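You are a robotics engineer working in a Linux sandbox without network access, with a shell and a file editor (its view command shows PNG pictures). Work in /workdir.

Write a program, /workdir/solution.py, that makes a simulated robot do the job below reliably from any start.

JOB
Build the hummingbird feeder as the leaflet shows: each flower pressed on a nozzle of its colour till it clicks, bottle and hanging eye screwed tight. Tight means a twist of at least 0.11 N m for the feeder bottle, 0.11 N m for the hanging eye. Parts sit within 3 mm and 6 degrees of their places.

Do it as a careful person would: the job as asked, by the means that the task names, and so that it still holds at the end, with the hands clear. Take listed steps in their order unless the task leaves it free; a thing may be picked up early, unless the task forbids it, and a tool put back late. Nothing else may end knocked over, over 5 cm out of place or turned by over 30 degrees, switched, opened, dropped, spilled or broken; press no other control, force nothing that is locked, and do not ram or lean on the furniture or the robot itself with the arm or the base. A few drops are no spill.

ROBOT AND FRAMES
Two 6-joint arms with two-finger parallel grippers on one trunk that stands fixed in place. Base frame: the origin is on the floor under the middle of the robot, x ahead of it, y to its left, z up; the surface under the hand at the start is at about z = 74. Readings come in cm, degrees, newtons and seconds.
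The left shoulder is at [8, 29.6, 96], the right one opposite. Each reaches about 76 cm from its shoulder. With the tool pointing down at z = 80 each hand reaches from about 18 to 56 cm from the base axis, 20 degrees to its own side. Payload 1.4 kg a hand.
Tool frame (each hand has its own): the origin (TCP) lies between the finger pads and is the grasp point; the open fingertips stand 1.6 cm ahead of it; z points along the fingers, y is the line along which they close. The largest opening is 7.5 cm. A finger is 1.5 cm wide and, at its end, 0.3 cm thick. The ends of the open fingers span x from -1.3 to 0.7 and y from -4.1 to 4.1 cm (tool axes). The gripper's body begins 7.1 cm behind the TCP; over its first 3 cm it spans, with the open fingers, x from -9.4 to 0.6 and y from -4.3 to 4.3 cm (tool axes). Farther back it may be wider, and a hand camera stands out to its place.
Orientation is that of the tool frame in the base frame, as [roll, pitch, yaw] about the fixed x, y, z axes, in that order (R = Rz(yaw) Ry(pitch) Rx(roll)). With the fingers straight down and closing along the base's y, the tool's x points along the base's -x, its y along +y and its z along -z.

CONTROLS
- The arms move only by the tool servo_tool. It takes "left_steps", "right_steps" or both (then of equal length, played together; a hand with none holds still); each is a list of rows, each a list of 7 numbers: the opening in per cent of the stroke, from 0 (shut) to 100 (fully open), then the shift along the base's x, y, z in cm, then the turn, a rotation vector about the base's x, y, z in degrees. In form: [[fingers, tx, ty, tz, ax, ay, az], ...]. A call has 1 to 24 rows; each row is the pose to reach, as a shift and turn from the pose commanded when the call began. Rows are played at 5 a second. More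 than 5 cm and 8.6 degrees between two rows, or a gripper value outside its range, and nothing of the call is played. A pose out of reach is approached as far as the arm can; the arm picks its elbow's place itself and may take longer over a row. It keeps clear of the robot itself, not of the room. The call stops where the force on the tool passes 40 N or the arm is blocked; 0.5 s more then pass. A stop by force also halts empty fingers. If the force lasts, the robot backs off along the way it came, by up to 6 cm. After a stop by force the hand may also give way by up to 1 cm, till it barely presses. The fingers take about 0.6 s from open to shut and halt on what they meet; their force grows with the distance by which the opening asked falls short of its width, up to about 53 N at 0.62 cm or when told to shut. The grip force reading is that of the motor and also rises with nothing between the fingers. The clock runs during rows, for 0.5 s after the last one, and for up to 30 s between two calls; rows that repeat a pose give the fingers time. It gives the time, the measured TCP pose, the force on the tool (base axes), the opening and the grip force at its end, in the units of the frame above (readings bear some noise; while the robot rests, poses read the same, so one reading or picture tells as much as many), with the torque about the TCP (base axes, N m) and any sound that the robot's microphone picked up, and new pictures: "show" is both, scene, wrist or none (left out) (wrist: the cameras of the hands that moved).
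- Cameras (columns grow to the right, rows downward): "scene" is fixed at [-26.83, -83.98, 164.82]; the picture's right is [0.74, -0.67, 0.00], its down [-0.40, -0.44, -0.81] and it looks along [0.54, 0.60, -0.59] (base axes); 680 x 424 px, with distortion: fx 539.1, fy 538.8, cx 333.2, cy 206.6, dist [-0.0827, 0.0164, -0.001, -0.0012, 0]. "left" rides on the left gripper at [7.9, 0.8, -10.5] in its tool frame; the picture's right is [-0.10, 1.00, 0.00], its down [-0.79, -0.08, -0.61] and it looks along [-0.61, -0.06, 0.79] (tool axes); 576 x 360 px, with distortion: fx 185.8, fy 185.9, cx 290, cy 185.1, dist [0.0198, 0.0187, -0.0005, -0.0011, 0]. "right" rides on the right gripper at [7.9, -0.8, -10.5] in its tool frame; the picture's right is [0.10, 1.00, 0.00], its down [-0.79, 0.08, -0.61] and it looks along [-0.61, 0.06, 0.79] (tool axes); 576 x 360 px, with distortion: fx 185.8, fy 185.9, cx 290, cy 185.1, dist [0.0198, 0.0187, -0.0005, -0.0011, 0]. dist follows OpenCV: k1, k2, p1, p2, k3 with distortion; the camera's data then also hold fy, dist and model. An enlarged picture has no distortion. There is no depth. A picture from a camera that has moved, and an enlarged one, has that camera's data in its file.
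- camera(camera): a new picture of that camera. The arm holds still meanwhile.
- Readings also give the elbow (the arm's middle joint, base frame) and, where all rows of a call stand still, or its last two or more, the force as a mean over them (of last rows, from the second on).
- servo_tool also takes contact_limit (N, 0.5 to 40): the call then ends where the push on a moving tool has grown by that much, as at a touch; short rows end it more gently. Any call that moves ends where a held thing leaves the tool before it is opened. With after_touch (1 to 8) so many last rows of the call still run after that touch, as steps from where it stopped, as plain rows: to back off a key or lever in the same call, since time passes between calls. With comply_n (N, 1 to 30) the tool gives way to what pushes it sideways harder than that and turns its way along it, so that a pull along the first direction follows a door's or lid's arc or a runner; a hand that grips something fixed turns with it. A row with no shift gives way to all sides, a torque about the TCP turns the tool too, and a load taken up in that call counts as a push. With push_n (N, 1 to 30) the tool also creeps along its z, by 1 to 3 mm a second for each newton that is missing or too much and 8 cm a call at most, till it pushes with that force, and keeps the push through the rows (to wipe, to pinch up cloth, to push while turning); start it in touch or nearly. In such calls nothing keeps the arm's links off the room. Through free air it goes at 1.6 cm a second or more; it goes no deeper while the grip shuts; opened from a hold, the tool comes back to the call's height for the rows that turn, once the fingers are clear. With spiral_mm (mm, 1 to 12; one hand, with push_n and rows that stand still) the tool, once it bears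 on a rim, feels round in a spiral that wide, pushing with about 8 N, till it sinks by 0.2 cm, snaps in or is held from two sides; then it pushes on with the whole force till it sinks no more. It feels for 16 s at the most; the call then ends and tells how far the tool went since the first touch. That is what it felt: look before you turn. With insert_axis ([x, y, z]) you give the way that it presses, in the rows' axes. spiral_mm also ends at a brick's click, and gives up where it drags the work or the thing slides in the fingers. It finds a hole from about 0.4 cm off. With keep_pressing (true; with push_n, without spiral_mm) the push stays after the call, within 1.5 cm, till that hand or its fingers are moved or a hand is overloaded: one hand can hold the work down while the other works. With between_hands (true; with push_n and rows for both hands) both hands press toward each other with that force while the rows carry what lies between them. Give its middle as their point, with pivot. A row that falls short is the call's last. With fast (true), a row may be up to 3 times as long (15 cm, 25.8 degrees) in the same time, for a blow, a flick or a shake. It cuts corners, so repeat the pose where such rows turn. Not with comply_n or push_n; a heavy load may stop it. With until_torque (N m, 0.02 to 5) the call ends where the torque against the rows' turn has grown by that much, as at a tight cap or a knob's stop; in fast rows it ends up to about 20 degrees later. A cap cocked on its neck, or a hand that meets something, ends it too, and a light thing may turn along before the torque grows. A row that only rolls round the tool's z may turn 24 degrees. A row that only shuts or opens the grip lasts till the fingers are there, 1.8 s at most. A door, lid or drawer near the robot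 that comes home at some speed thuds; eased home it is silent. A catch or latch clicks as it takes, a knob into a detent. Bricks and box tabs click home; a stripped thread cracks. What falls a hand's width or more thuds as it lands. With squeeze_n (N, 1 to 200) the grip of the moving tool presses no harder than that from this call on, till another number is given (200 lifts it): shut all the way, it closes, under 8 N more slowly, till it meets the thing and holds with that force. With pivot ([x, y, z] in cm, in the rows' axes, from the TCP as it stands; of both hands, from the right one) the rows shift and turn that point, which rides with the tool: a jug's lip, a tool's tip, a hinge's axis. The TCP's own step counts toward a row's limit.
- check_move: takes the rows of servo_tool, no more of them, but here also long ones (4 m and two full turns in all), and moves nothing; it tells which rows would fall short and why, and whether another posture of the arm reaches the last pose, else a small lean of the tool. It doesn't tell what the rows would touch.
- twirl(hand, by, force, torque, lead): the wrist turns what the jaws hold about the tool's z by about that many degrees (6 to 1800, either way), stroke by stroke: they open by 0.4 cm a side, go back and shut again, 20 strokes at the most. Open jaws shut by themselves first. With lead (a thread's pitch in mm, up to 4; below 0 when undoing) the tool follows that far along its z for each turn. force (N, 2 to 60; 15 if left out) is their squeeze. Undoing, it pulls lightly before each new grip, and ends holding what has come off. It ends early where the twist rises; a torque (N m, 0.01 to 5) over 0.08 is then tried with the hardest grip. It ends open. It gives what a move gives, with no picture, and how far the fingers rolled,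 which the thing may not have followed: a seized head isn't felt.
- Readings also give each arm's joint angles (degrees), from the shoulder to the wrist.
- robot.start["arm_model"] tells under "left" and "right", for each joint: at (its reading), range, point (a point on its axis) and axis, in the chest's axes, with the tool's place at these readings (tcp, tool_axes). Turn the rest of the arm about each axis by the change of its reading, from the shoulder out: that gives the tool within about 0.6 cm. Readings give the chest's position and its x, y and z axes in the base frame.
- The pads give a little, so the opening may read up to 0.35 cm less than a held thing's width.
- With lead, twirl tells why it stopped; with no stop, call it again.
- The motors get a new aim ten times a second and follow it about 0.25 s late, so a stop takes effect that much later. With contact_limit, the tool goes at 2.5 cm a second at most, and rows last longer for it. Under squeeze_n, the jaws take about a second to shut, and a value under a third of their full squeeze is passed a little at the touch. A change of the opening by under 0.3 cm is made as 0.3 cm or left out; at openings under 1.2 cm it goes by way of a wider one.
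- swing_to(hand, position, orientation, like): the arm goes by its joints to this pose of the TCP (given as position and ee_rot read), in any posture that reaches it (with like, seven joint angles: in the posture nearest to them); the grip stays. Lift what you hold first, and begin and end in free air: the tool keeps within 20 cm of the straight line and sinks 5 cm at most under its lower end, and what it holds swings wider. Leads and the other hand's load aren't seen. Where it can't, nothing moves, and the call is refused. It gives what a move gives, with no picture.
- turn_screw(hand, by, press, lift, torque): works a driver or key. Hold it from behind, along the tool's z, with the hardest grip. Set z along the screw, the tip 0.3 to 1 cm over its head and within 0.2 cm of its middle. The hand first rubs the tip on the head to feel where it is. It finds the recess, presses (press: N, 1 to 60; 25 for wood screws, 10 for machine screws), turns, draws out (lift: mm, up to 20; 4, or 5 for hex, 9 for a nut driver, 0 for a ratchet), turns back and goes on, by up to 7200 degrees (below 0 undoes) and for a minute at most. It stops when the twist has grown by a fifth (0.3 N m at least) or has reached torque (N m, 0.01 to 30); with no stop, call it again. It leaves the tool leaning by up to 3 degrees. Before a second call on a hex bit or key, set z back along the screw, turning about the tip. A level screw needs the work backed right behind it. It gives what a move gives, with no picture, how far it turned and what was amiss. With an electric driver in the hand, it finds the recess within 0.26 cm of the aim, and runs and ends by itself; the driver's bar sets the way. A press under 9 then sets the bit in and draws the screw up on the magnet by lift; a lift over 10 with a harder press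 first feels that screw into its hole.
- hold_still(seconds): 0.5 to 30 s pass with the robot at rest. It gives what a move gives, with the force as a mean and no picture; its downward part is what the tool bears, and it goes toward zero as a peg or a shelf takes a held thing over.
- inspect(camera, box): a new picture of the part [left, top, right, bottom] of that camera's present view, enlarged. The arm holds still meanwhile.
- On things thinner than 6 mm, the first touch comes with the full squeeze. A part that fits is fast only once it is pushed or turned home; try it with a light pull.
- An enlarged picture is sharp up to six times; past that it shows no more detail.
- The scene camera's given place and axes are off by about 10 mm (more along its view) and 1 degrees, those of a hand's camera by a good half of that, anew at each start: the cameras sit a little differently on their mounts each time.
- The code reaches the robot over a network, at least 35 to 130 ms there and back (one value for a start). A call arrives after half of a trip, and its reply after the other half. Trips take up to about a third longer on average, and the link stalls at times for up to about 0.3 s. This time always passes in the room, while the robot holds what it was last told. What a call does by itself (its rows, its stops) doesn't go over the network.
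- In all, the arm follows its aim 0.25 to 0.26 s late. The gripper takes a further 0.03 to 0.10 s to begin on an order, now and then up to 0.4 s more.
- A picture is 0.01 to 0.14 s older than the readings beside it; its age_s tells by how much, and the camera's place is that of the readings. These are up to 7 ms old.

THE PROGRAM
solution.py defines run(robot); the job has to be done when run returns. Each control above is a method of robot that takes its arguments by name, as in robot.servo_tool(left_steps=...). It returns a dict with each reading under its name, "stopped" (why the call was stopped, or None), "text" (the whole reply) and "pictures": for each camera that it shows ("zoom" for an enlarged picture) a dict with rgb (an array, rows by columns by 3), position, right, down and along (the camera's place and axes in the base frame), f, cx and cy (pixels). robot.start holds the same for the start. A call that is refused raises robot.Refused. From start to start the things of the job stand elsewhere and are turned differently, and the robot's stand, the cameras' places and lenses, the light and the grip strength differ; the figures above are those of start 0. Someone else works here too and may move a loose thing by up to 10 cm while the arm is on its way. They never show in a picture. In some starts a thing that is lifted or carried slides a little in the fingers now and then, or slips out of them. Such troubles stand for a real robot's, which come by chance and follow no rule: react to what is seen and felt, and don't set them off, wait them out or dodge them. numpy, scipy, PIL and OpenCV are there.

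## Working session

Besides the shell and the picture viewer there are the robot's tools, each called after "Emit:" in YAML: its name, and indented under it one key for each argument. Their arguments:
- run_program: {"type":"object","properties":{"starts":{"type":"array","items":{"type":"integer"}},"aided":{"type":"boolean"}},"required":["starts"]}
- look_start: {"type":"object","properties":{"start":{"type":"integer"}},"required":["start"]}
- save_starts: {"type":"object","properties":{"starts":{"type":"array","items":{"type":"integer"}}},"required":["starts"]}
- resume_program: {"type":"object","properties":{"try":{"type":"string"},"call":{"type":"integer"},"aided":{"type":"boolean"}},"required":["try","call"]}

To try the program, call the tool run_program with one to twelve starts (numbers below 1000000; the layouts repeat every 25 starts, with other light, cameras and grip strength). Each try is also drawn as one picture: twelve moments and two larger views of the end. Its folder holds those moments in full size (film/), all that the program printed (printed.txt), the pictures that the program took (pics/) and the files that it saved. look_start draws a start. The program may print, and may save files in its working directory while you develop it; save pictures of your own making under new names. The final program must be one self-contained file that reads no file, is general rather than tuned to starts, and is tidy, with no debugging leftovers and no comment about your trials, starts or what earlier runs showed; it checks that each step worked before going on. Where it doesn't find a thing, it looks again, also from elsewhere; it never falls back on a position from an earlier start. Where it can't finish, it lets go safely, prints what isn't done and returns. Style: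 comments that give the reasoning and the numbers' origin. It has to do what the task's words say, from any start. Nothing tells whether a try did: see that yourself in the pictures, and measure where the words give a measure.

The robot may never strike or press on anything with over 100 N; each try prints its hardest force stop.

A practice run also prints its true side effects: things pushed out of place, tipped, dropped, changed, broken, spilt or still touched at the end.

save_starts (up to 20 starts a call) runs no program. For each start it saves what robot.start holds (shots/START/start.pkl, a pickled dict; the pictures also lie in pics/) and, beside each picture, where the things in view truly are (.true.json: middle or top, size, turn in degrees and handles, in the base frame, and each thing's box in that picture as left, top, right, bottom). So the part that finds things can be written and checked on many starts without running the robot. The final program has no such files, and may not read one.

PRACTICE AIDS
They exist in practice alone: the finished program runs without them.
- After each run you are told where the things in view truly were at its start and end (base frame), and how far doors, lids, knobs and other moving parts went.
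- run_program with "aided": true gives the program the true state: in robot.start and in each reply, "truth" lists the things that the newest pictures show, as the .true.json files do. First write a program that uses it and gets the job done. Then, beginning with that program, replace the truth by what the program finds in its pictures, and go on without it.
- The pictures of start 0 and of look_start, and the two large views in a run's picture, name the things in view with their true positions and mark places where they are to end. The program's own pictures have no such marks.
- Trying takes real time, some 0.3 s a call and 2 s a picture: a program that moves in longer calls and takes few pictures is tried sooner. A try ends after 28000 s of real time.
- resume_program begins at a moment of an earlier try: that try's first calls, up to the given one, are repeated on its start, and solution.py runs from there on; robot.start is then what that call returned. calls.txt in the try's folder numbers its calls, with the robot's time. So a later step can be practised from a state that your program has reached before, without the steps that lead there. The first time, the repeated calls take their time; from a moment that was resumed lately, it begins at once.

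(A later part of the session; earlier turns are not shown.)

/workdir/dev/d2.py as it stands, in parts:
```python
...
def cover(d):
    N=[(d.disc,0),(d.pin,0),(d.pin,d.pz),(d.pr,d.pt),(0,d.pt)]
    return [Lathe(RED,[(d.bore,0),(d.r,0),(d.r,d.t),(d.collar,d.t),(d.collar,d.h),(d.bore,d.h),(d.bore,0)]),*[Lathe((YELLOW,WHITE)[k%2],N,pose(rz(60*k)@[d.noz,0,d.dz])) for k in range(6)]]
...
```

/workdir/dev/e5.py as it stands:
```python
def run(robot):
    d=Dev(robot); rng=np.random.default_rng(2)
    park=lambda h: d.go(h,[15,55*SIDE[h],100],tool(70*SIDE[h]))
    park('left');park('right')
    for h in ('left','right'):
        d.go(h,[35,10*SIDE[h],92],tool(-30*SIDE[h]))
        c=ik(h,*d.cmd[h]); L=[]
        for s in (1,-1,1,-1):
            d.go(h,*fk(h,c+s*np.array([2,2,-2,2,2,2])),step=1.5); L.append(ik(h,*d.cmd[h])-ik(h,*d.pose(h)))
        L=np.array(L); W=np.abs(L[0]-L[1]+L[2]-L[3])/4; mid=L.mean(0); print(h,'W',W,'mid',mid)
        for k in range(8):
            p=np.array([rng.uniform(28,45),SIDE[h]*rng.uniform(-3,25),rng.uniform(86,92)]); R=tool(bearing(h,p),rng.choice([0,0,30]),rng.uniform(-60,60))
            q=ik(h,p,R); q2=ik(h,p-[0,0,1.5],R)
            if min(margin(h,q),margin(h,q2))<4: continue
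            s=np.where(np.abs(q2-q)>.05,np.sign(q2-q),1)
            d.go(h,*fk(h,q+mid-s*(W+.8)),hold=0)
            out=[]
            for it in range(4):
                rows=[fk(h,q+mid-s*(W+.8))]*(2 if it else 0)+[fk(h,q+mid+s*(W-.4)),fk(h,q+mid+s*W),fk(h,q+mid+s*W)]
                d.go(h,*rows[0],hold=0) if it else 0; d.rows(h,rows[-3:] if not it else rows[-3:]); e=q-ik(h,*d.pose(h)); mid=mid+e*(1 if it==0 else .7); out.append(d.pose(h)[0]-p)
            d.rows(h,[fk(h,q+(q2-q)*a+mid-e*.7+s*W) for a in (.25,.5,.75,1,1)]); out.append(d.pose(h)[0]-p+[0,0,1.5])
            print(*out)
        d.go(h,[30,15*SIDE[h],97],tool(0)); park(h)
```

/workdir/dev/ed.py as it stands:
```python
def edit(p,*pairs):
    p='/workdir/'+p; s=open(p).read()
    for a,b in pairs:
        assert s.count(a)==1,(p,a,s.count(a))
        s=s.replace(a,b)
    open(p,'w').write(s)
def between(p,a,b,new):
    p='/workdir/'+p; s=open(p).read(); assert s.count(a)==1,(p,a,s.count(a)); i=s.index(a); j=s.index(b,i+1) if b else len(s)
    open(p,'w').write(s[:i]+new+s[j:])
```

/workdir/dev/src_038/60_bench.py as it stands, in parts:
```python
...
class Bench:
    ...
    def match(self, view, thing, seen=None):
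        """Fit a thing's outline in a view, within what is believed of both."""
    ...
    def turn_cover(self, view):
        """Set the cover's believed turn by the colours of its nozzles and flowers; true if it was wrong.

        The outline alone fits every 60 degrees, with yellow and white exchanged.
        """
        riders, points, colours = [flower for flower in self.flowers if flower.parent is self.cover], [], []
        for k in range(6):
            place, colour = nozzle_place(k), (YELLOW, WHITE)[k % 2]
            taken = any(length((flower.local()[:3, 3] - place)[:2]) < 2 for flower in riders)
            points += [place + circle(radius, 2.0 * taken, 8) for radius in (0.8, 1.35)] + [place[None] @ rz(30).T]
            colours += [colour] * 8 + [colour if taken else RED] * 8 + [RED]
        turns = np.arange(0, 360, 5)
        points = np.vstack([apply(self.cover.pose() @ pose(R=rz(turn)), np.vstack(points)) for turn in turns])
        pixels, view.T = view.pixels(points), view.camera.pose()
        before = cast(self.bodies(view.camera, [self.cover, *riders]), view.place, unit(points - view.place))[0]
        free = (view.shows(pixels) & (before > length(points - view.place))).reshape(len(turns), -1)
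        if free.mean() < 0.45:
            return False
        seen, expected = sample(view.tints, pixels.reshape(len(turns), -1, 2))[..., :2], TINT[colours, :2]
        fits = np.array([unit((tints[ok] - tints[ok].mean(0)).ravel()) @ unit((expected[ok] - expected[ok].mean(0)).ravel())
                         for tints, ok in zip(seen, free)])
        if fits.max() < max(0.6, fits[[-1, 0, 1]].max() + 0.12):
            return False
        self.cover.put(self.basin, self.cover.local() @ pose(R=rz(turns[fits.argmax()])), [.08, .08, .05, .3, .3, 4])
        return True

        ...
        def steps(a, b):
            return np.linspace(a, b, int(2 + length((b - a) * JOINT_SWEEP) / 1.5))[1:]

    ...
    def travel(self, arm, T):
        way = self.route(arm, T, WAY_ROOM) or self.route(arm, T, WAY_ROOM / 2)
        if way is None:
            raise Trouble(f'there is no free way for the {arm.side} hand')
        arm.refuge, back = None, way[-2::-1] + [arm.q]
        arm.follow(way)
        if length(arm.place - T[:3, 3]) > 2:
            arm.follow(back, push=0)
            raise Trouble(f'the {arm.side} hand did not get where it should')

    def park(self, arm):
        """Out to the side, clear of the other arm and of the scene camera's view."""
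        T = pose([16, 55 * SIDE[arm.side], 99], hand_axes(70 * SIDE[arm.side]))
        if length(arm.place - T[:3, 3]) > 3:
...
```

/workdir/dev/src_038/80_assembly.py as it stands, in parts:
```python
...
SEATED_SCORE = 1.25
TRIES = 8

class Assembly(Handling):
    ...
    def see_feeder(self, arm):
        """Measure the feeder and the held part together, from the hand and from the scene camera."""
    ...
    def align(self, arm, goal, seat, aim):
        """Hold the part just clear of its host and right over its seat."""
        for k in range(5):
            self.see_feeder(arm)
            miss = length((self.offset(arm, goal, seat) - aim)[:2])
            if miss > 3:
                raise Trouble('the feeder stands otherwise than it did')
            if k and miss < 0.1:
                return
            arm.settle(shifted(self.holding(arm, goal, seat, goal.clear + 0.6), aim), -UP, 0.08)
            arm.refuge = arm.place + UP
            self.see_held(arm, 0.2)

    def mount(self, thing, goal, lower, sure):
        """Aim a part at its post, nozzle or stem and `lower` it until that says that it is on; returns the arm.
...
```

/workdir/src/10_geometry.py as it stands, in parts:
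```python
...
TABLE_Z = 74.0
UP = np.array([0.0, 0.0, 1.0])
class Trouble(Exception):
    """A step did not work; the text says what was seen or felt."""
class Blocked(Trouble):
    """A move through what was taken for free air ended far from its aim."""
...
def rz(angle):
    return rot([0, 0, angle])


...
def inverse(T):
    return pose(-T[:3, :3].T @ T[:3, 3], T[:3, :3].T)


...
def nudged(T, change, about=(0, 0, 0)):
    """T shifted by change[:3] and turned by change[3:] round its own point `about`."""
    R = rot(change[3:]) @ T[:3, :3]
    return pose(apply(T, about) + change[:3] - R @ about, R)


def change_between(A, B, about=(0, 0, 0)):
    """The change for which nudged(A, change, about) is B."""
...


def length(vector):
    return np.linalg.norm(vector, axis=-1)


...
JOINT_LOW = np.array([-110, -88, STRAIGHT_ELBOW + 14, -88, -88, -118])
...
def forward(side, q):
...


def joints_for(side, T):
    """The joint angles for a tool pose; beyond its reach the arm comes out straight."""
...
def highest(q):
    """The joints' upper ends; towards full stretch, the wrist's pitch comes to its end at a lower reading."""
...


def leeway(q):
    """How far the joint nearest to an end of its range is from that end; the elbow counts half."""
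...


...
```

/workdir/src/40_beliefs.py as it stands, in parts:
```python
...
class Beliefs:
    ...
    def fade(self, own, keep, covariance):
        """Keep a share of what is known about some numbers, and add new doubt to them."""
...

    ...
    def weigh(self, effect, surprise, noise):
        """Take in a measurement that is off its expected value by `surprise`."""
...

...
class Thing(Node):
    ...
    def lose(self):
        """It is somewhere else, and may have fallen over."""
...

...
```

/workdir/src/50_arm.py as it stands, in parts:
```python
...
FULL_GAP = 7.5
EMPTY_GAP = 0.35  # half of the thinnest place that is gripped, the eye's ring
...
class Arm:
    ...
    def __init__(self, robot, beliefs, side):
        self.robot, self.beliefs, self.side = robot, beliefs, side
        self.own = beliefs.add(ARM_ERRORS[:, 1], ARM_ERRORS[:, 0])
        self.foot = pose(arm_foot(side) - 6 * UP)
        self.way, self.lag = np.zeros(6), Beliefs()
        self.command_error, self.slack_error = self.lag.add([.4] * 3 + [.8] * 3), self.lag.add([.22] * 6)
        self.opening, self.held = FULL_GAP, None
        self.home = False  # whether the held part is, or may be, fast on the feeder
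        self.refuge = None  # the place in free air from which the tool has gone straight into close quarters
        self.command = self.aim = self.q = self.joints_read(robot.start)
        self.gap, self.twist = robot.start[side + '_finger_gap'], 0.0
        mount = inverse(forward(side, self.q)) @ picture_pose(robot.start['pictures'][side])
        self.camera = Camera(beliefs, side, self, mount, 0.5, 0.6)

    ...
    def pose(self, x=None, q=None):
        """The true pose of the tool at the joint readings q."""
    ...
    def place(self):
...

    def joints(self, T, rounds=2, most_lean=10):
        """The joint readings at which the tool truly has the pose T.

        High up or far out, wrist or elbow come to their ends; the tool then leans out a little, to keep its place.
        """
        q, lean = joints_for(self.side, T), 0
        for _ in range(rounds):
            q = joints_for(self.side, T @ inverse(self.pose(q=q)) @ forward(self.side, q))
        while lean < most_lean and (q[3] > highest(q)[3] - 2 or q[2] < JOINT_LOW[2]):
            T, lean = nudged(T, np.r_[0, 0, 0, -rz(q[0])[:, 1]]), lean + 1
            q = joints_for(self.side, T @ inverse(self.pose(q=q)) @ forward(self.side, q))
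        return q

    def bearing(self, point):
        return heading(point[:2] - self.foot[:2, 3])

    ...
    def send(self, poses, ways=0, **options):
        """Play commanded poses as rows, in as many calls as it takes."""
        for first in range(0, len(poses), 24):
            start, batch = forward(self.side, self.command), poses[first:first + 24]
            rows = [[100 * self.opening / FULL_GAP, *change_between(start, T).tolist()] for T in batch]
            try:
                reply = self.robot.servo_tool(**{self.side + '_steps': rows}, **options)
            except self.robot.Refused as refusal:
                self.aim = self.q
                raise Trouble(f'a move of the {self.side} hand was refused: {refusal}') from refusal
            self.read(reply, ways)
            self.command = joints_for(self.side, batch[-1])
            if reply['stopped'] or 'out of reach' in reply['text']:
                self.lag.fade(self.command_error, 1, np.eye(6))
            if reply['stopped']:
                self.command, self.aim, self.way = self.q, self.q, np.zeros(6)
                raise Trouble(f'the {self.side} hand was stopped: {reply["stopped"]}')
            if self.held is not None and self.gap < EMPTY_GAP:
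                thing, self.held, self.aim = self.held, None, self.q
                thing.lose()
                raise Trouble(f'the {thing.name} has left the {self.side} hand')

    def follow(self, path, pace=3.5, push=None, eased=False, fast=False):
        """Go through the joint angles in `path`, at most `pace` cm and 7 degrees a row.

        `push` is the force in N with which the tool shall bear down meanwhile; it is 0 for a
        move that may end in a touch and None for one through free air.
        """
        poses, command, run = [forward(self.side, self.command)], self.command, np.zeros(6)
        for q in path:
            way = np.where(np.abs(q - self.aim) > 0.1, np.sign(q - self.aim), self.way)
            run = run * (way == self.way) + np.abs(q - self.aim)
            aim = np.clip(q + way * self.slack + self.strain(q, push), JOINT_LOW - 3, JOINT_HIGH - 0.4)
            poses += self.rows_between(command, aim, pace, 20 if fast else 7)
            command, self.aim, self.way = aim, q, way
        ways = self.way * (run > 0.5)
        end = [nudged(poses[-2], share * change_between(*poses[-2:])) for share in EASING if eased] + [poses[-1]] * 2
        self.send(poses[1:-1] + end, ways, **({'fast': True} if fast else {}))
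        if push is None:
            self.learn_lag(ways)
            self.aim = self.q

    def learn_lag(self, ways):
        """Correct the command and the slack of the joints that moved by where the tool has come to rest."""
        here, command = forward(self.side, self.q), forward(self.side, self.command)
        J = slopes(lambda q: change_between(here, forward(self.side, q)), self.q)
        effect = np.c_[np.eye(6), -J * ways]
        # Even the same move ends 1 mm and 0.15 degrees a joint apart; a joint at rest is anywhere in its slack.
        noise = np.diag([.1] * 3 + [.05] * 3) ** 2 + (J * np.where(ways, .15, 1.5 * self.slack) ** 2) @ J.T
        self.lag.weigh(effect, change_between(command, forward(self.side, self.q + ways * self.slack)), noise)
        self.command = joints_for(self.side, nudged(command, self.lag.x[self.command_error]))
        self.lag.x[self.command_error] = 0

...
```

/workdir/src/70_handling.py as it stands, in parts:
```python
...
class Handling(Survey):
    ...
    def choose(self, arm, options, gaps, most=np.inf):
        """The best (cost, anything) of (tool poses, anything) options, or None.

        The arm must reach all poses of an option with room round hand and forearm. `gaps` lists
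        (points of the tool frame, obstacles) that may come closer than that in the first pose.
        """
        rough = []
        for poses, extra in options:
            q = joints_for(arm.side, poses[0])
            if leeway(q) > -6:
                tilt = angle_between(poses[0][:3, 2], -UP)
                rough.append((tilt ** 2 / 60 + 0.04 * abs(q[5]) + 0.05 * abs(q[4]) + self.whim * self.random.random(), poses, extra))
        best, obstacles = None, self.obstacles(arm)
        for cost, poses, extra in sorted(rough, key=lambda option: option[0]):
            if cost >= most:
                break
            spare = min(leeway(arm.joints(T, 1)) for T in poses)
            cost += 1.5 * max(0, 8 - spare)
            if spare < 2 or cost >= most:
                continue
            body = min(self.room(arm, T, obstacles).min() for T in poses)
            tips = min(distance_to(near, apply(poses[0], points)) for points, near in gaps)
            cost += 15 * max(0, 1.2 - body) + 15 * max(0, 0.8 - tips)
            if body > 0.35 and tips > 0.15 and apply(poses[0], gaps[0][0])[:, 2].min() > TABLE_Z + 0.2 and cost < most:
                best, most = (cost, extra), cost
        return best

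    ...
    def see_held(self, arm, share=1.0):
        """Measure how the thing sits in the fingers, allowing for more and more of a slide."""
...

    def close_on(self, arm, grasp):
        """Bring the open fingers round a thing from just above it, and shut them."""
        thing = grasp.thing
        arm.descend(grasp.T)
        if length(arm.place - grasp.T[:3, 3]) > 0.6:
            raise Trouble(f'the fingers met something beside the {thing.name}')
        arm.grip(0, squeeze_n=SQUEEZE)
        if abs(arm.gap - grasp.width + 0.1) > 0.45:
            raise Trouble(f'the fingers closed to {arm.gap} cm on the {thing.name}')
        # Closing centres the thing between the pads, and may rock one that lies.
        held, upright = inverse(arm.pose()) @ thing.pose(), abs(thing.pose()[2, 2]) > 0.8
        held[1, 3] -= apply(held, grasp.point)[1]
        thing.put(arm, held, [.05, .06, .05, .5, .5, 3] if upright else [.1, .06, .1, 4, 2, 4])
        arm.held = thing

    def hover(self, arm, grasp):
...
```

```bash
cd /workdir; python3 - <<'E'
import sys; sys.path.insert(0,'dev')
from ed import *
between('src/50_arm.py','    def joints(self, T,','    def bearing(','''    def joints(self, T, rounds=2, most_lean=10):
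        """The joint readings at which the tool truly has the pose T.

        High up or far out, wrist or elbow come to their ends; a steep tool then leans out a little, to keep its place.
        """
        q = joints_for(self.side, T)
        for _ in range(rounds):
            q = joints_for(self.side, T @ inverse(self.pose(q=q)) @ forward(self.side, q))
        for _ in range(most_lean):
            if q[3] > highest(q)[3] - 2 or (q[2] < JOINT_LOW[2] and T[2, 2] < -0.7):
                T = nudged(T, np.r_[0, 0, 0, -rz(q[0])[:, 1]])
                q = joints_for(self.side, T @ inverse(self.pose(q=q)) @ forward(self.side, q))
        return q

''')
edit('src/50_arm.py',
('''            if reply['stopped']:
                self.command, self.aim, self.way = self.q, self.q, np.zeros(6)
                raise Trouble(f'the {self.side} hand was stopped: {reply["stopped"]}')
            if self.held is not None and self.gap < EMPTY_GAP:
                thing, self.held, self.aim = self.held, None, self.q
                thing.lose()
                raise Trouble(f'the {thing.name} has left the {self.side} hand')
''','''            if reply['stopped']:
                self.command, self.aim, self.way = self.q, self.q, np.zeros(6)
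            if self.held is not None and (self.gap < EMPTY_GAP or 'left the tool' in (reply['stopped'] or '')):
                self.miss_load()
            if reply['stopped']:
                raise Trouble(f'the {self.side} hand was stopped: {reply["stopped"]}')

    def miss_load(self):
        """The held thing has slipped out. It may stand between the fingers yet, so they are to leave it straight upwards."""
        thing, self.held, self.aim = self.held, None, self.q
        thing.lose()
        self.opening = min(FULL_GAP, self.width + 1.2)
        rise = TABLE_Z + thing.part.height + 2.5 - self.place[2]
        if rise > 0:
            self.refuge = self.place + rise * UP
        raise Trouble(f'the {thing.name} has left the {self.side} hand')
'''),
("        self.opening, self.held = FULL_GAP, None\n","        self.opening, self.held, self.width = FULL_GAP, None, 0.0\n"),
('''        if push is None:
            self.learn_lag(ways)
            self.aim = self.q
''','''        if push is None:
            self.aim = self.q
            self.learn_lag(ways)
'''),
('''        self.lag.weigh(effect, change_between(command, forward(self.side, self.q + ways * self.slack)), noise)
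''','''        surprise = change_between(command, forward(self.side, self.q + ways * self.slack))
        # Friction alone keeps the tool within about a cm of where it is expected.
        if length(surprise[:3]) > 1.5 + 2.5 * np.sqrt(self.lag.P[:3, :3].diagonal().max()):
            self.lag.fade(self.command_error, 1, 0.5 * np.eye(6))
            raise Blocked(f'the {self.side} hand was held back by {length(surprise[:3]):.1f} cm')
        self.lag.weigh(effect, surprise, noise)
'''))
edit('src/60_bench.py',
('''        arm.follow(way)
        if length(arm.place - T[:3, 3]) > 2:
            arm.follow(back, push=0)
            raise Trouble(f'the {arm.side} hand did not get where it should')
''','''        try:
            arm.follow(way)
            if length(arm.place - T[:3, 3]) > 2:
                raise Blocked(f'the {arm.side} hand did not get where it should')
        except Blocked:
            arm.follow(back, push=0)
            raise
'''))
edit('src/70_handling.py',
("            spare = min(leeway(arm.joints(T, 1)) for T in poses)","            spare = min(leeway(arm.joints(T, 1, 0)) for T in poses)"),
("                rough.append((tilt ** 2 / 60 + 0.04 * abs(q[5]) + 0.05 * abs(q[4]) + self.whim * self.random.random(), poses, extra))",
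 "                # A stretched arm sags, and answers poorly to small steps.\n                cost = tilt ** 2 / 60 + 0.04 * abs(q[5]) + 0.05 * abs(q[4]) + 0.5 * max(0, 60 - q[2])\n                rough.append((cost + self.whim * self.random.random(), poses, extra))"),
("        arm.held = thing\n","        arm.held, arm.width = thing, grasp.width\n"))
edit('src/80_assembly.py',("TRIES = 8","TRIES = 14"))
E
grep -n "withdraw\|refuge" src/*.py | wc -l; dev/sm 038_start129 "STEP bottle" | head -30; grep -n "\[36[5-9]\]\|\[37[0-9]\]" runs/038_start129/log.txt | grep -v fit | cut -c1-200 | head -30
```

```text
22
STEP bottle call 355 clock 569.9
  [355] pick right bottle slant-10 tilt10 at[ 38 -34  84]
  [367] close_on right bottle slant-10 tilt10 at[ 38 -34  84] gap 5.47
   [368] servo_tool stopped in row 5 (right hand): the held thing left the tool; the commanded pose is now the measured one {}
bottle: the right hand was stopped: stopped in row 5 (right hand): the held thing left the tool; the commanded pose is now the measured one
  [368] recover 
  [372] put_away right
  [373] carry right  q[-7 35 84 70 -2  1] tilt9 slid[0. 0. 0. 0. 0. 0.]
  [386] set_down right   
  [387] pick right bottle slant-10 tilt10 at[ 38 -34  84]
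bottle: the right hand did not get where it should
  [389] recover 
  [390] pick right bottle slant-10 tilt10 at[ 38 -34  84]
  [402] close_on right bottle slant-10 tilt10 at[ 38 -34  84] gap 5.5
  [405] carry right  q[ 52  24  91  70 -10  54] tilt10 slid[-0.07 -0.    0.04  0.02  0.1   0.  ]
  [413] align right    off[-0.03 -0.04  0.64] err[-0.02  0.16 -0.14] tilt0
  [419] touch_on right    True off[-0.02  0.28 -0.07] F[2.6, 2.8, 3.4] err[ 0.08  0.29 -0.05] tilt1
  [426] height_of right bottle 0.91 err[ 0.    0.09 -0.09] tilt0
  [426] regrip right bottle
  [432] close_on right bottle slant0 tilt1 at[29 -8 89] gap 5.5
  [441] stroke right bottle basin  push10 [0.07, 0.05, 0.08, 0.07, 0.07, 0.08] z89.10 217/0
  [441] regrip right bottle
  [447] close_on right bottle slant-0 tilt0 at[29 -7 89] gap 5.5
  [456] stroke right bottle basin  push10 [0.03, 0.04, 0.09, 0.07, 0.04, 0.03] z89.05 441/0
  [456] regrip right bottle
  [462] close_on right bottle slant0 tilt0 at[29 -7 89] gap 5.47
  [470] stroke right bottle basin  push10 [0.06, 0.11, 0.05, 0.08, 0.07] z88.70 651/0
  [470] regrip right bottle
  [476] close_on right bottle slant-0 tilt0 at[29 -7 89] gap 5.42
  [484] stroke right bottle basin  push10 [0.08, 0.06, 0.06, 0.06, 0.07] z88.41 861/0
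841:   [365] r n8 at[ 38.26 -34.03  87.64] off[ 0.17 -0.47  0.39] F[-2.3, -0.6, 0.1] T[-0.05, 0.01, 0.05] g7.08  
842:   [366] r n8 at[ 37.92 -33.79  84.3 ] off[ 0.22 -0.27  0.62] F[0.2, -1.0, 1.7] T[-0.03, 0.04, 0.05] g7.08  
843:   [367] r n3 at[ 37.85 -33.71  84.14] off[ 0.14 -0.19  0.46] F[0.1, -0.8, 1.9] T[0.05, -0.08, -0.03] g5.47 {'squeeze_n': 40} 
844:  [367] close_on right bottle slant-10 tilt10 at[ 38 -34  84] gap 5.47
845:   [368] servo_tool stopped in row 5 (right hand): the held thing left the tool; the commanded pose is now the measured one {}
847:  [368] recover 
848:   [369] r n3 at[ 38.23 -33.77  87.92] off[ 0.   -0.    0.01] F[0.4, -0.4, -1.0] T[-0.01, 0.03, 0.03] g0.67  
849:   [370] r n2 at[ 38.23 -33.77  87.92] off[0. 0. 0.] F[0.4, 0.1, -0.2] T[0.01, 0.04, 0.01] g0.67  
850:   [371] r n2 at[ 38.23 -33.82  87.88] off[0.12 0.29 0.2 ] F[2.5, 1.0, 1.6] T[-0.03, 0.0, -0.04] g0.67  
861:  [372] put_away right
862:   [373] r n2 at[ 38.2  -34.    87.69] off[0.56 0.3  2.07] F[5.6, 1.1, 11.1] T[-0.01, -0.16, -0.07] g0.65  
863:  [373] carry right  q[-7 35 84 70 -2  1] tilt9 slid[0. 0. 0. 0. 0. 0.]
872:   [377] r n7 at[ 37.44 -33.74  87.73] off[-0.24  0.41  2.4 ] F[0.3, 1.0, 17.8] T[0.27, -0.05, -0.03] g0.65  
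873:   [378] r n6 at[ 37.42 -33.66  87.69] off[-0.32  0.48  2.46] F[2.3, 1.4, 23.3] T[0.3, 0.04, -0.12] g0.65  
874:   [379] r n7 at[ 37.47 -33.64  87.65] off[-0.31  0.51  2.5 ] F[1.8, 1.4, 25.7] T[0.3, 0.08, -0.16] g0.65  
```

```bash
cd /workdir; python3 - <<'E'
import sys; sys.path.insert(0,'dev')
from ed import *
edit('src/80_assembly.py',
("        for k in range(5):\n            self.see_feeder(arm)","        for k in range(8):\n            self.see_feeder(arm)"),
("            if k and miss < 0.1:\n","            if k and miss < max(0.1, 0.04 * k):\n"),
("            self.see_held(arm, 0.2)\n","            self.see_held(arm, 0.2)\n        raise Trouble(f'the {arm.held.name} does not come to rest over its seat')\n"))
E
dev/sm 038_start128 "STEP cover" 170 | head -48; grep -n "fit\[\(19[2-6]\|22[89]\|23[01]\)\] .* \(cover\|yellow\)" runs/038_start128/log.txt | cut -c1-170
```

```text
STEP cover call 78 clock 183.8
  [78] pick right cover slant0 tilt0 at[24 13 76]
  [88] close_on right cover slant0 tilt0 at[24 13 76] gap 4.49
  [91] carry right  q[ 43  28 102  45   1   4] tilt0 slid[-0.05 -0.01  0.    0.29  0.1   0.45]
  [99] align right    off[-0.02 -0.01  3.47] err[-0.01  0.01 -0.01] tilt1
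  [101] slip_on right    True off[-0.2   0.01  0.03] F[0.8, 0.3, 3.4] 
  [108] height_of right cover 0.13 err[0.   0.02 0.15] tilt0
STEP yellow flower 1 call 108 clock 223.0
  [108] pick left yellow flower slant-0 tilt0 at[34 26 76]
  [117] close_on left yellow flower slant-0 tilt0 at[34 26 77] gap 2.96
  [120] carry left  q[-53  50  69  62   0 -39] tilt0 slid[0.04 0.01 0.02 0.18 0.19 0.46]
  [130] align left    off[0.   0.02 1.55] err[ 0.09 -0.1  -0.02] tilt1
   [131] servo_tool None {'heard': 'snap'}
  [131] press_on left    True off[-0.28  0.09 -0.06] F[-3.6, 4.6, 5.4] 
STEP yellow flower 2 call 136 clock 269.8
  [136] pick left yellow flower slant10 tilt10 at[54 17 76]
  [143] close_on left yellow flower slant10 tilt10 at[54 17 76] gap 2.95
  [146] carry left  q[-55  62  46  64  -2  -4] tilt10 slid[0.12 0.   0.08 0.26 0.23 0.11]
  [163] align left    off[0.05 0.05 1.54] err[-0.13  0.15  0.  ] tilt1
   [165] servo_tool None {'heard': 'snap'}
  [165] press_on left    True off[-0.23  0.08 -0.21] F[-4.1, 4.5, 11.1] 
STEP yellow flower 3 call 170 clock 319.0
  [170] pick left yellow flower slant-10 tilt10 at[61 23 77]
  [182] close_on left yellow flower slant-10 tilt10 at[61 23 77] gap 2.95
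  [185] carry left  q[-54  59  55  75  -8  40] tilt11 slid[ 0.14  0.01  0.17 -0.54 -0.58  0.05]
  cover turned 195
yellow flower 3: the feeder stands otherwise than it did
  [195] recover 
  [199] put_away left
  [201] carry left  q[ 9 45 91 58 -5 18] tilt13 slid[ 0.07  0.    0.25 -1.19 -3.62 -0.12]
  [209] set_down left   
  [210] pick left yellow flower slant10 tilt10 at[38 32 76]
  [217] close_on left yellow flower slant10 tilt10 at[38 32 76] gap 2.95
  [221] carry left  q[-56  60  48  62  -1   3] tilt10 slid[-0.02  0.01  0.03  0.37  0.12  0.27]
  cover turned 230
yellow flower 3: the feeder stands otherwise than it did
  [231] recover 
  [235] put_away left
  [237] carry left  q[-13  28 115  28   4  24] tilt10 slid[-0.08 -0.01  0.13  0.43 -0.2   0.22]
  [246] set_down left   
  [247] pick left yellow flower slant0 tilt0 at[38 22 77]
  [254] close_on left yellow flower slant0 tilt0 at[38 22 77] gap 2.95
  [257] carry left  q[-62  51  66  63   0 -17] tilt1 slid[ 0.01  0.   -0.04  0.59 -0.03 -0.25]
  [264] align left    off[0.05 0.06 1.54] err[ 0.18  0.1  -0.01] tilt1
   [266] servo_tool None {'heard': 'snap'}
  [266] press_on left    True off[-0.21  0.1  -0.13] F[1.1, 1.4, 11.6] 
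STEP white flower 1 call 271 clock 465.8
  [271] pick left white flower slant-0 tilt0 at[48 29 76]
426:      fit[193] left yellow flower n146 q0.75 s0.5 d[ 0.03 -0.   -0.03 -0.02 -0.34  0.01] sd[0.06 0.04 0.1 ] -> [0.03 0.02 0.07]
428:      fit[194] left cover n159 q0.92 s1.6 d[-0.07 -0.06  0.06  0.13  0.08 -0.09] sd[0.07 0.06 0.09] -> [0.02 0.02 0.05]
429:      fit[194] left yellow flower n73 q0.77 s0.7 d[-0.02 -0.01 -0.    0.05 -0.12  0.02] sd[0.05 0.04 0.08] -> [0.04 0.02 0.08]
430:      fit[194] left yellow flower n26 q0.86 s0.2 d[ 0.    0.01  0.01  0.01 -0.   -0.01] sd[0.07 0.05 0.08] -> [0.06 0.04 0.08]
431:      fit[194] left yellow flower n56 q0.61 s0.5 d[-0.02 -0.02 -0.01  0.04 -0.01  0.01] sd[0.07 0.06 0.08] -> [0.06 0.04 0.08]
433:      fit[195] scene cover n329 q0.84 s1.2 d[-0.15  0.44  0.3   0.   -0.05  0.04] sd[0.15 0.41 0.29] -> [0.1  0.25 0.19]
434:      fit[195] scene yellow flower n0 q0.00 s0.0 d[0. 0. 0. 0. 0. 0.] sd[0.15 0.41 0.3 ] -> 0
435:      fit[195] scene yellow flower n99 q0.86 s0.4 d[-0.04  0.11  0.07 -0.03  0.01 -0.01] sd[0.16 0.39 0.29] -> [0.15 0.38 0.28]
436:      fit[195] scene yellow flower n71 q0.48 s0.5 d[ 0.01  0.02  0.02 -0.02 -0.01  0.07] sd[0.16 0.42 0.29] -> [0.16 0.41 0.29]
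438:      fit[195] scene cover n356 q0.78 s1.0 d[-0.13  0.38  0.25  0.05 -0.1   0.04] sd[0.17 0.41 0.3 ] -> [0.11 0.27 0.2 ]
505:      fit[229] left yellow flower n150 q0.58 s0.3 d[ 0.01 -0.01 -0.01  0.04 -0.01 -0.  ] sd[0.05 0.07 0.07] -> [0.03 0.04 0.05]
507:      fit[230] left cover n227 q0.83 s1.1 d[-0.04 -0.02  0.04  0.01 -0.05 -0.07] sd[0.05 0.06 0.08] -> [0.01 0.01 0.03]
508:      fit[230] left yellow flower n78 q0.38 s0.8 d[-0.   -0.04  0.    0.03 -0.05 -0.4 ] sd[0.05 0.05 0.07] -> [0.03 0.02 0.07]
509:      fit[230] left yellow flower n78 q0.05 s0.3 d[-0.   -0.02  0.    0.01 -0.01  0.01] sd[0.04 0.05 0.07] -> [0.03 0.03 0.07]
510:      fit[230] left yellow flower n79 q0.75 s0.6 d[-0.02 -0.01 -0.01  0.02 -0.02  0.01] sd[0.05 0.06 0.07] -> [0.04 0.05 0.06]
512:      fit[230] left cover n244 q0.90 s0.4 d[-0.02 -0.01  0.03  0.05 -0.02  0.01] sd[0.09 0.09 0.08] -> [0.01 0.01 0.03]
514:      fit[231] scene cover n366 q0.88 s1.6 d[-0.2   0.61  0.41  0.01  0.03  0.03] sd[0.16 0.41 0.3 ] -> [0.08 0.21 0.15]
515:      fit[231] scene yellow flower n99 q0.88 s0.4 d[-0.04  0.11  0.07 -0.03  0.05 -0.02] sd[0.16 0.39 0.29] -> [0.15 0.38 0.28]
516:      fit[231] scene yellow flower n78 q0.82 s0.7 d[ 0.02  0.04  0.01 -0.01  0.02  0.02] sd[0.16 0.42 0.29] -> [0.16 0.41 0.28]
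517:      fit[231] scene yellow flower n71 q0.87 s0.2 d[-0.    0.    0.01 -0.1   0.    0.05] sd[0.16 0.42 0.29] -> [0.15 0.41 0.28]
```

```bash
cd /workdir; dev/pm 3 520 038_start128:194,195,197,226,230,231
```

```text
none 038_start128 197
none 038_start128 226
```

View /workdir/pics/a.png

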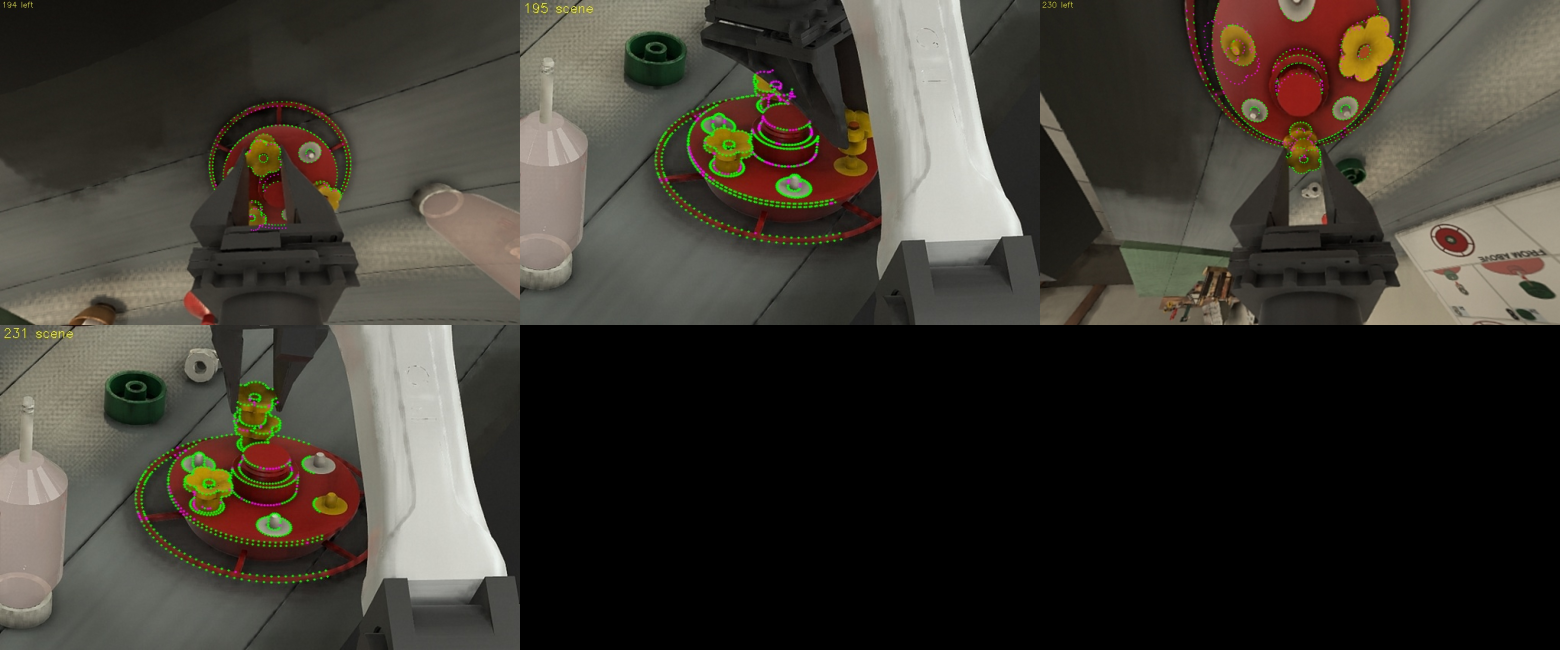

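```bash
cd /workdir; python3 - <<'E'
import sys; sys.path.insert(0,'dev')
from ed import *
edit('src/60_bench.py',
('''        The outline alone fits every 60 degrees, with yellow and white exchanged.
        """
''','''        The outline alone fits every 60 degrees, with yellow and white exchanged. What a hand
        hides is known well enough only for its own camera.
        """
        if any(arm is not view.camera.parent and length(arm.place - self.cover.place) < 15 for arm in self.arms):
            return False
'''))
E
dev/sm 038_start128 "STEP basin" 170 | head -16; dev/sm 038_start134 "STEP bottle" 170 | head -22;  dev/sm 038_start136 "STEP bottle" 170 | head -40
```

```text
STEP basin call 29 clock 89.8
  [29] fetch bottle
  [29] pick left bottle slant70 tilt28 at[38  1 77]
  [36] close_on left bottle slant70 tilt28 at[38  1 77] gap 5.49
  [40] carry left  q[-26  17 153 -57  -8  -3] tilt68 slid[ 0.09 -0.01  0.07 -0.01 -0.51  0.02]
basin: the bottle did not stay where it was set down
  [49] recover 
  [54] pick right basin slant30 tilt30 at[60 -8 78]
  [66] close_on right basin slant30 tilt30 at[60 -8 78] gap 3.3
  [69] carry right  q[ 41  11 136  -1   3   4] tilt29 slid[-0.14 -0.    0.15 -0.05 -0.14  0.03]
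  [78] set_down right  
STEP cover call 78 clock 183.8
  [78] pick right cover slant0 tilt0 at[24 13 76]
  [88] close_on right cover slant0 tilt0 at[24 13 76] gap 4.49
  [91] carry right  q[ 43  28 102  45   1   4] tilt0 slid[-0.05 -0.01  0.    0.29  0.1   0.45]
  [99] align right    off[-0.02 -0.01  3.47] err[-0.01  0.01 -0.01] tilt1
STEP bottle call 350 clock 535.2
  [350] fetch bottle
  [350] pick right bottle slant61 tilt36 at[ 44 -30  77]
bottle: the bottle is not where it was
  [356] recover 
  [357] fetch bottle
  [357] pick right bottle slant81 tilt14 at[ 50 -35  77]
  [365] close_on right bottle slant81 tilt14 at[ 49 -35  77] gap 5.52
  [369] carry right  q[ 51  51 103 -50  11  -1] tilt79 slid[ 0.03 -0.03  0.03  0.13 -0.08 -0.79]
bottle: the bottle did not stay where it was set down
  [377] recover 
  [408] pick left bottle slant-0 tilt0 at[40 20 84]
  [418] close_on left bottle slant-0 tilt0 at[40 20 84] gap 5.42
  [422] carry left  q[-54  45  52  80   0  68] tilt1 slid[ 0.07 -0.02  1.37  0.16 -0.41  0.  ]
  [434] align left    off[-0.01 -0.05  0.72] err[ 0.04 -0.   -0.06] tilt1
  [440] touch_on left    True off[-0.02 -0.18 -0.04] F[4.8, -5.9, 1.0] err[-0.01 -0.17 -0.02] tilt0
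  [447] height_of left bottle 0.93 err[ 0.05  0.07 -0.07] tilt0
  [447] regrip right bottle
  [458] close_on right bottle slant0 tilt1 at[29 -8 89] gap 5.42
  [467] stroke right bottle basin  push10 [0.05, 0.09, 0.04, 0.03, 0.03, 0.01] z89.39 217/0
  [467] regrip right bottle
  [473] close_on right bottle slant0 tilt0 at[29 -8 89] gap 5.42
STEP bottle call 299 clock 456.4
  [299] fetch bottle
  [299] pick right bottle slant80 tilt10 at[ 48 -26  77]
bottle: the right hand did not get where it should
  [303] recover 
  [303] fetch bottle
  [303] pick right bottle slant80 tilt14 at[ 48 -26  77]
  [323] close_on right bottle slant80 tilt14 at[ 48 -26  77] gap 5.43
  [327] carry right  q[ 22  27 147 -62 -58 -23] tilt78 slid[-0.01 -0.    0.24 -0.   -0.21  0.01]
bottle: the bottle did not stay where it was set down
  [337] recover 
  [341] fetch bottle
  [341] pick right bottle slant90 tilt20 at[ 56 -23  77]
  [348] close_on right bottle slant90 tilt20 at[ 55 -22  77] gap 5.43
  [352] carry right  q[ 60  69  42  45   5 104] tilt18 slid[ 0.05 -0.01  0.19  0.   -0.45 -0.11]
bottle: the bottle did not stay where it was set down
  [361] recover 
  [362] fetch bottle
  [362] pick left bottle slant-38 tilt52 at[39 20 77]
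  [374] close_on left bottle slant-38 tilt52 at[39 20 77] gap 5.43
  [378] carry left  q[ 28  51  80  78 -32  46] tilt41 slid[-0.06  0.01  0.03 -0.13 -4.51 -0.11]
  [386] set_down left   
  [386] pick left bottle slant-10 tilt10 at[40 34 84]
  [393] close_on left bottle slant-10 tilt10 at[40 34 84] gap 5.47
  [396] carry left  q[-46  41  63  76 -11  81] tilt10 slid[-0.02 -0.    0.14 -0.1   0.34 -0.02]
  [404] align left    off[0.02 0.1  0.54] err[-0.07 -0.01 -0.14] tilt0
  [410] touch_on left    True off[-0.06  0.02 -0.18] F[4.0, -4.9, 2.6] err[-0.05  0.01 -0.16] tilt0
  [417] height_of left bottle 0.92 err[ 0.04  0.08 -0.08] tilt0
  [417] regrip right bottle
  [429] close_on right bottle slant0 tilt1 at[30 -8 90] gap 5.47
  [438] stroke right bottle basin  push10 [0.1, 0.09, 0.11, 0.08, 0.13, 0.08] z89.17 224/0
  [438] regrip right bottle
bottle: the fingers closed to 4.6 cm on the bottle
  [444] recover 
  [448] regrip right bottle
  [454] close_on right bottle slant-0 tilt0 at[32 -9 89] gap 5.43
  [463] stroke right bottle basin  push10 [0.02, 0.04, 0.08, 0.1, 0.08, 0.08] z88.93 448/0
  [463] regrip right bottle
  [469] close_on right bottle slant-0 tilt0 at[32 -9 89] gap 5.47
  [477] stroke right bottle basin  push10 [0.06, 0.05, 0.09, 0.12, 0.06] z88.86 658/0
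```

```bash
cd /workdir; rng(){ awk -v lo=$2 -v hi=$3 'match($0,/^ +(fit)?\[[0-9]+\]/){n=substr($0,RSTART,RLENGTH); gsub(/[^0-9]/,"",n); if(n+0>=lo && n+0<=hi) print}' runs/$1*/log.txt; }; cat > dev/rg <<'E'
#!/bin/bash
# rg RUN lo hi [width]
awk -v lo=$2 -v hi=$3 'match($0,/^ +(fit)?\[[0-9]+\]/){n=substr($0,RSTART,RLENGTH); gsub(/[^0-9]/,"",n); if(n+0>=lo && n+0<=hi) print}' /workdir/runs/$1*/log.txt | cut -c1-${4:-170}
E
chmod +x dev/rg; dev/rg 038_start128 41 51 | grep "bottle\|\] l n"; echo; dev/rg 038_start134 370 379 | grep "bottle\|\] r n"; echo;  dev/rg 038_start136 328 339 | grep "bottle\|\] r n"; echo; dev/rg 038_start136 353 362 | grep "bottle\|\] r n"; ls runs/038_start134/pics | sed -n '/037[0-9]/p' | head -20
```

```text
      fit[41] left bottle n249 q0.59 s0.3 d[ 0.02 -0.02 -0.02 -0.04 -0.31 -0.  ] sd[0.14 0.11 0.16] -> [0.04 0.03 0.02]
   [43] l n7 at[39.19 10.59 83.19] off[0.04 0.2  0.05] F[1.0, 0.2, 2.1] T[0.06, 0.02, -0.05] g5.49  
   [44] l n8 at[39.42 10.42 83.55] off[0.12 0.12 0.12] F[1.0, 0.1, 2.0] T[0.05, 0.01, -0.05] g5.49  
   [45] l n7 at[39.46 10.35 82.48] off[0.12 0.   0.41] F[-0.1, 0.8, 3.7] T[0.04, 0.13, -0.01] g5.49  
   [46] l n2 at[39.41 10.31 82.48] off[-0.13  0.11 -0.53] F[1.2, -0.5, -3.4] T[0.01, 0.0, -0.01] g5.49  
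   [47] l n3 at[39.42 10.28 82.51] off[-0.12  0.08 -0.49] F[2.6, -0.3, -3.1] T[0.01, 0.08, -0.02] g6.68  
   [48] l n5 at[37.9  11.38 85.63] off[ 0.16 -0.32  0.19] F[1.7, -1.6, -4.4] T[-0.07, -0.05, 0.09] g6.68  
      fit[49] left bottle n252 q0.53 s1.4 d[-0.29  0.08 -0.18 -0.1   0.02  0.03] sd[0.63 0.69 0.14] -> [0.03 0.03 0.02]
   [51] l n12 at[33.35  6.98 97.02] off[0.01 0.13 0.26] F[-4.3, 4.3, -3.3] T[-0.02, -0.03, -0.04] g6.68  

      fit[370] right bottle n304 q0.52 s0.4 d[-0.02  0.01 -0.01  0.44 -0.06 -0.01] sd[0.09 0.15 0.16] -> [0.02 0.03 0.01]
   [372] r n6 at[39.7  19.38 83.05] off[ 0.15 -0.5  -0.2 ] F[-2.5, -2.6, 1.4] T[-0.06, -0.02, 0.06] g5.52  
   [373] r n7 at[39.62 19.61 82.12] off[-0.04 -0.39 -0.06] F[-2.0, -2.1, 1.8] T[-0.05, 0.05, 0.06] g5.52  
   [374] r n2 at[39.55 19.62 82.03] off[ 0.04 -0.41 -0.7 ] F[1.3, 1.3, -3.1] T[0.06, -0.08, 0.03] g5.52  
   [375] r n3 at[39.54 19.62 82.01] off[ 0.03 -0.42 -0.73] F[0.1, 0.2, -1.4] T[0.02, 0.07, 0.03] g6.73  
   [376] r n5 at[38.57 17.68 84.24] off[-0.28  0.38 -0.41] F[2.4, 4.1, -2.9] T[0.05, 0.01, -0.04] g6.73  
      fit[377] right bottle n273 q0.20 s2.9 d[-0.6   0.44  0.3  -0.03 -0.57  0.17] sd[0.37 0.38 0.18] -> [0.03 0.09 0.03]
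   [379] r n17 at[32.97 -6.93 97.06] off[-0.68  0.31 -0.58] F[-1.1, -0.6, -3.0] T[0.09, 0.01, 0.04] g6.73  

      fit[328] right bottle n299 q0.50 s0.2 d[-0.02  0.01 -0.02  0.16  0.13 -0.  ] sd[0.13 0.12 0.16] -> [0.04 0.03 0.01]
   [330] r n7 at[ 44.98 -29.97  83.15] off[-0.5  -0.58 -0.28] F[-2.0, -1.7, 4.3] T[0.0, 0.1, 0.03] g5.43  
   [331] r n6 at[ 45.46 -29.51  83.28] off[-0.22 -0.21 -0.31] F[-0.8, -2.7, 3.6] T[-0.01, 0.07, 0.09] g5.43  
   [332] r n7 at[ 45.73 -29.52  82.63] off[ 0.02 -0.18  0.43] F[-1.4, -1.9, 4.7] T[-0.02, 0.06, 0.09] g5.43  
   [333] r n6 at[ 45.8  -29.57  82.6 ] off[ 0.07 -0.21  0.96] F[-4.5, -0.5, 6.8] T[0.03, 0.24, -0.01] g5.43  
   [334] r n2 at[ 45.93 -29.54  82.9 ] off[-0.24 -0.28 -0.4 ] F[-2.1, -2.0, 3.1] T[0.02, 0.06, 0.05] g5.43  
   [335] r n3 at[ 46.03 -29.48  83.02] off[-0.14 -0.23 -0.27] F[-0.8, -1.1, 1.3] T[-0.03, 0.05, 0.01] g6.65  
   [336] r n5 at[ 43.84 -28.38  84.79] off[-0.05 -0.21 -0.31] F[3.2, -0.1, -1.6] T[-0.02, 0.08, 0.01] g6.65  
      fit[337] right bottle n270 q0.46 s2.0 d[ 0.51  0.04  0.3  -0.18  0.26  0.17] sd[0.53 0.41 0.26] -> [0.05 0.03 0.01]

      fit[353] right bottle n268 q0.88 s0.1 d[-0.    0.   -0.01  0.01  0.02  0.04] sd[0.15 0.09 0.16] -> [0.01 0.01 0.02]
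   [355] r n9 at[40.42 20.2  78.41] off[ 0.25 -0.2   0.21] F[6.1, 8.7, -0.8] T[-0.08, 0.05, 0.03] g5.43  
   [356] r n7 at[40.45 20.27 77.81] off[ 0.26 -0.11  1.  ] F[-2.3, -3.9, 1.2] T[0.02, 0.04, 0.04] g5.43  
   [357] r n6 at[40.46 20.33 77.19] off[ 0.31 -0.06  1.  ] F[1.4, 1.0, -0.4] T[-0.03, 0.09, 0.02] g5.43  
   [358] r n2 at[40.24 20.11 77.31] off[-0.37 -0.06 -0.3 ] F[-2.1, -2.6, -1.7] T[-0.01, -0.03, 0.0] g5.43  
   [359] r n3 at[40.26 20.12 77.38] off[-0.34 -0.04 -0.23] F[-1.8, -2.1, -1.2] T[-0.04, 0.0, 0.02] g6.65  
   [360] r n5 at[40.12 19.79 79.9 ] off[-0.33  0.2  -0.93] F[2.4, 4.7, -1.3] T[-0.01, 0.02, 0.05] g6.65  
      fit[361] right bottle n278 q0.34 s2.5 d[ 0.13 -0.91 -0.07 -0.32 -0.85 -2.85] sd[0.41 0.39 0.17] -> [0.02 0.02 0.04]
      fit[362] right bottle n182 q0.93 s3.5 d[-0.25  0.21 -0.59 -0.18  0.22 -0.09] sd[10.   10.    0.17] -> [0.01 0.02 0.05]
  [362] fetch bottle
  [362] pick left bottle slant-38 tilt52 at[39 20 77]
```

```bash
cd /workdir; dev/pm 3 520 038_start128:41,49 038_start134:370,377 038_start136:328,337,338,353,361
```

```text
(no output)
```

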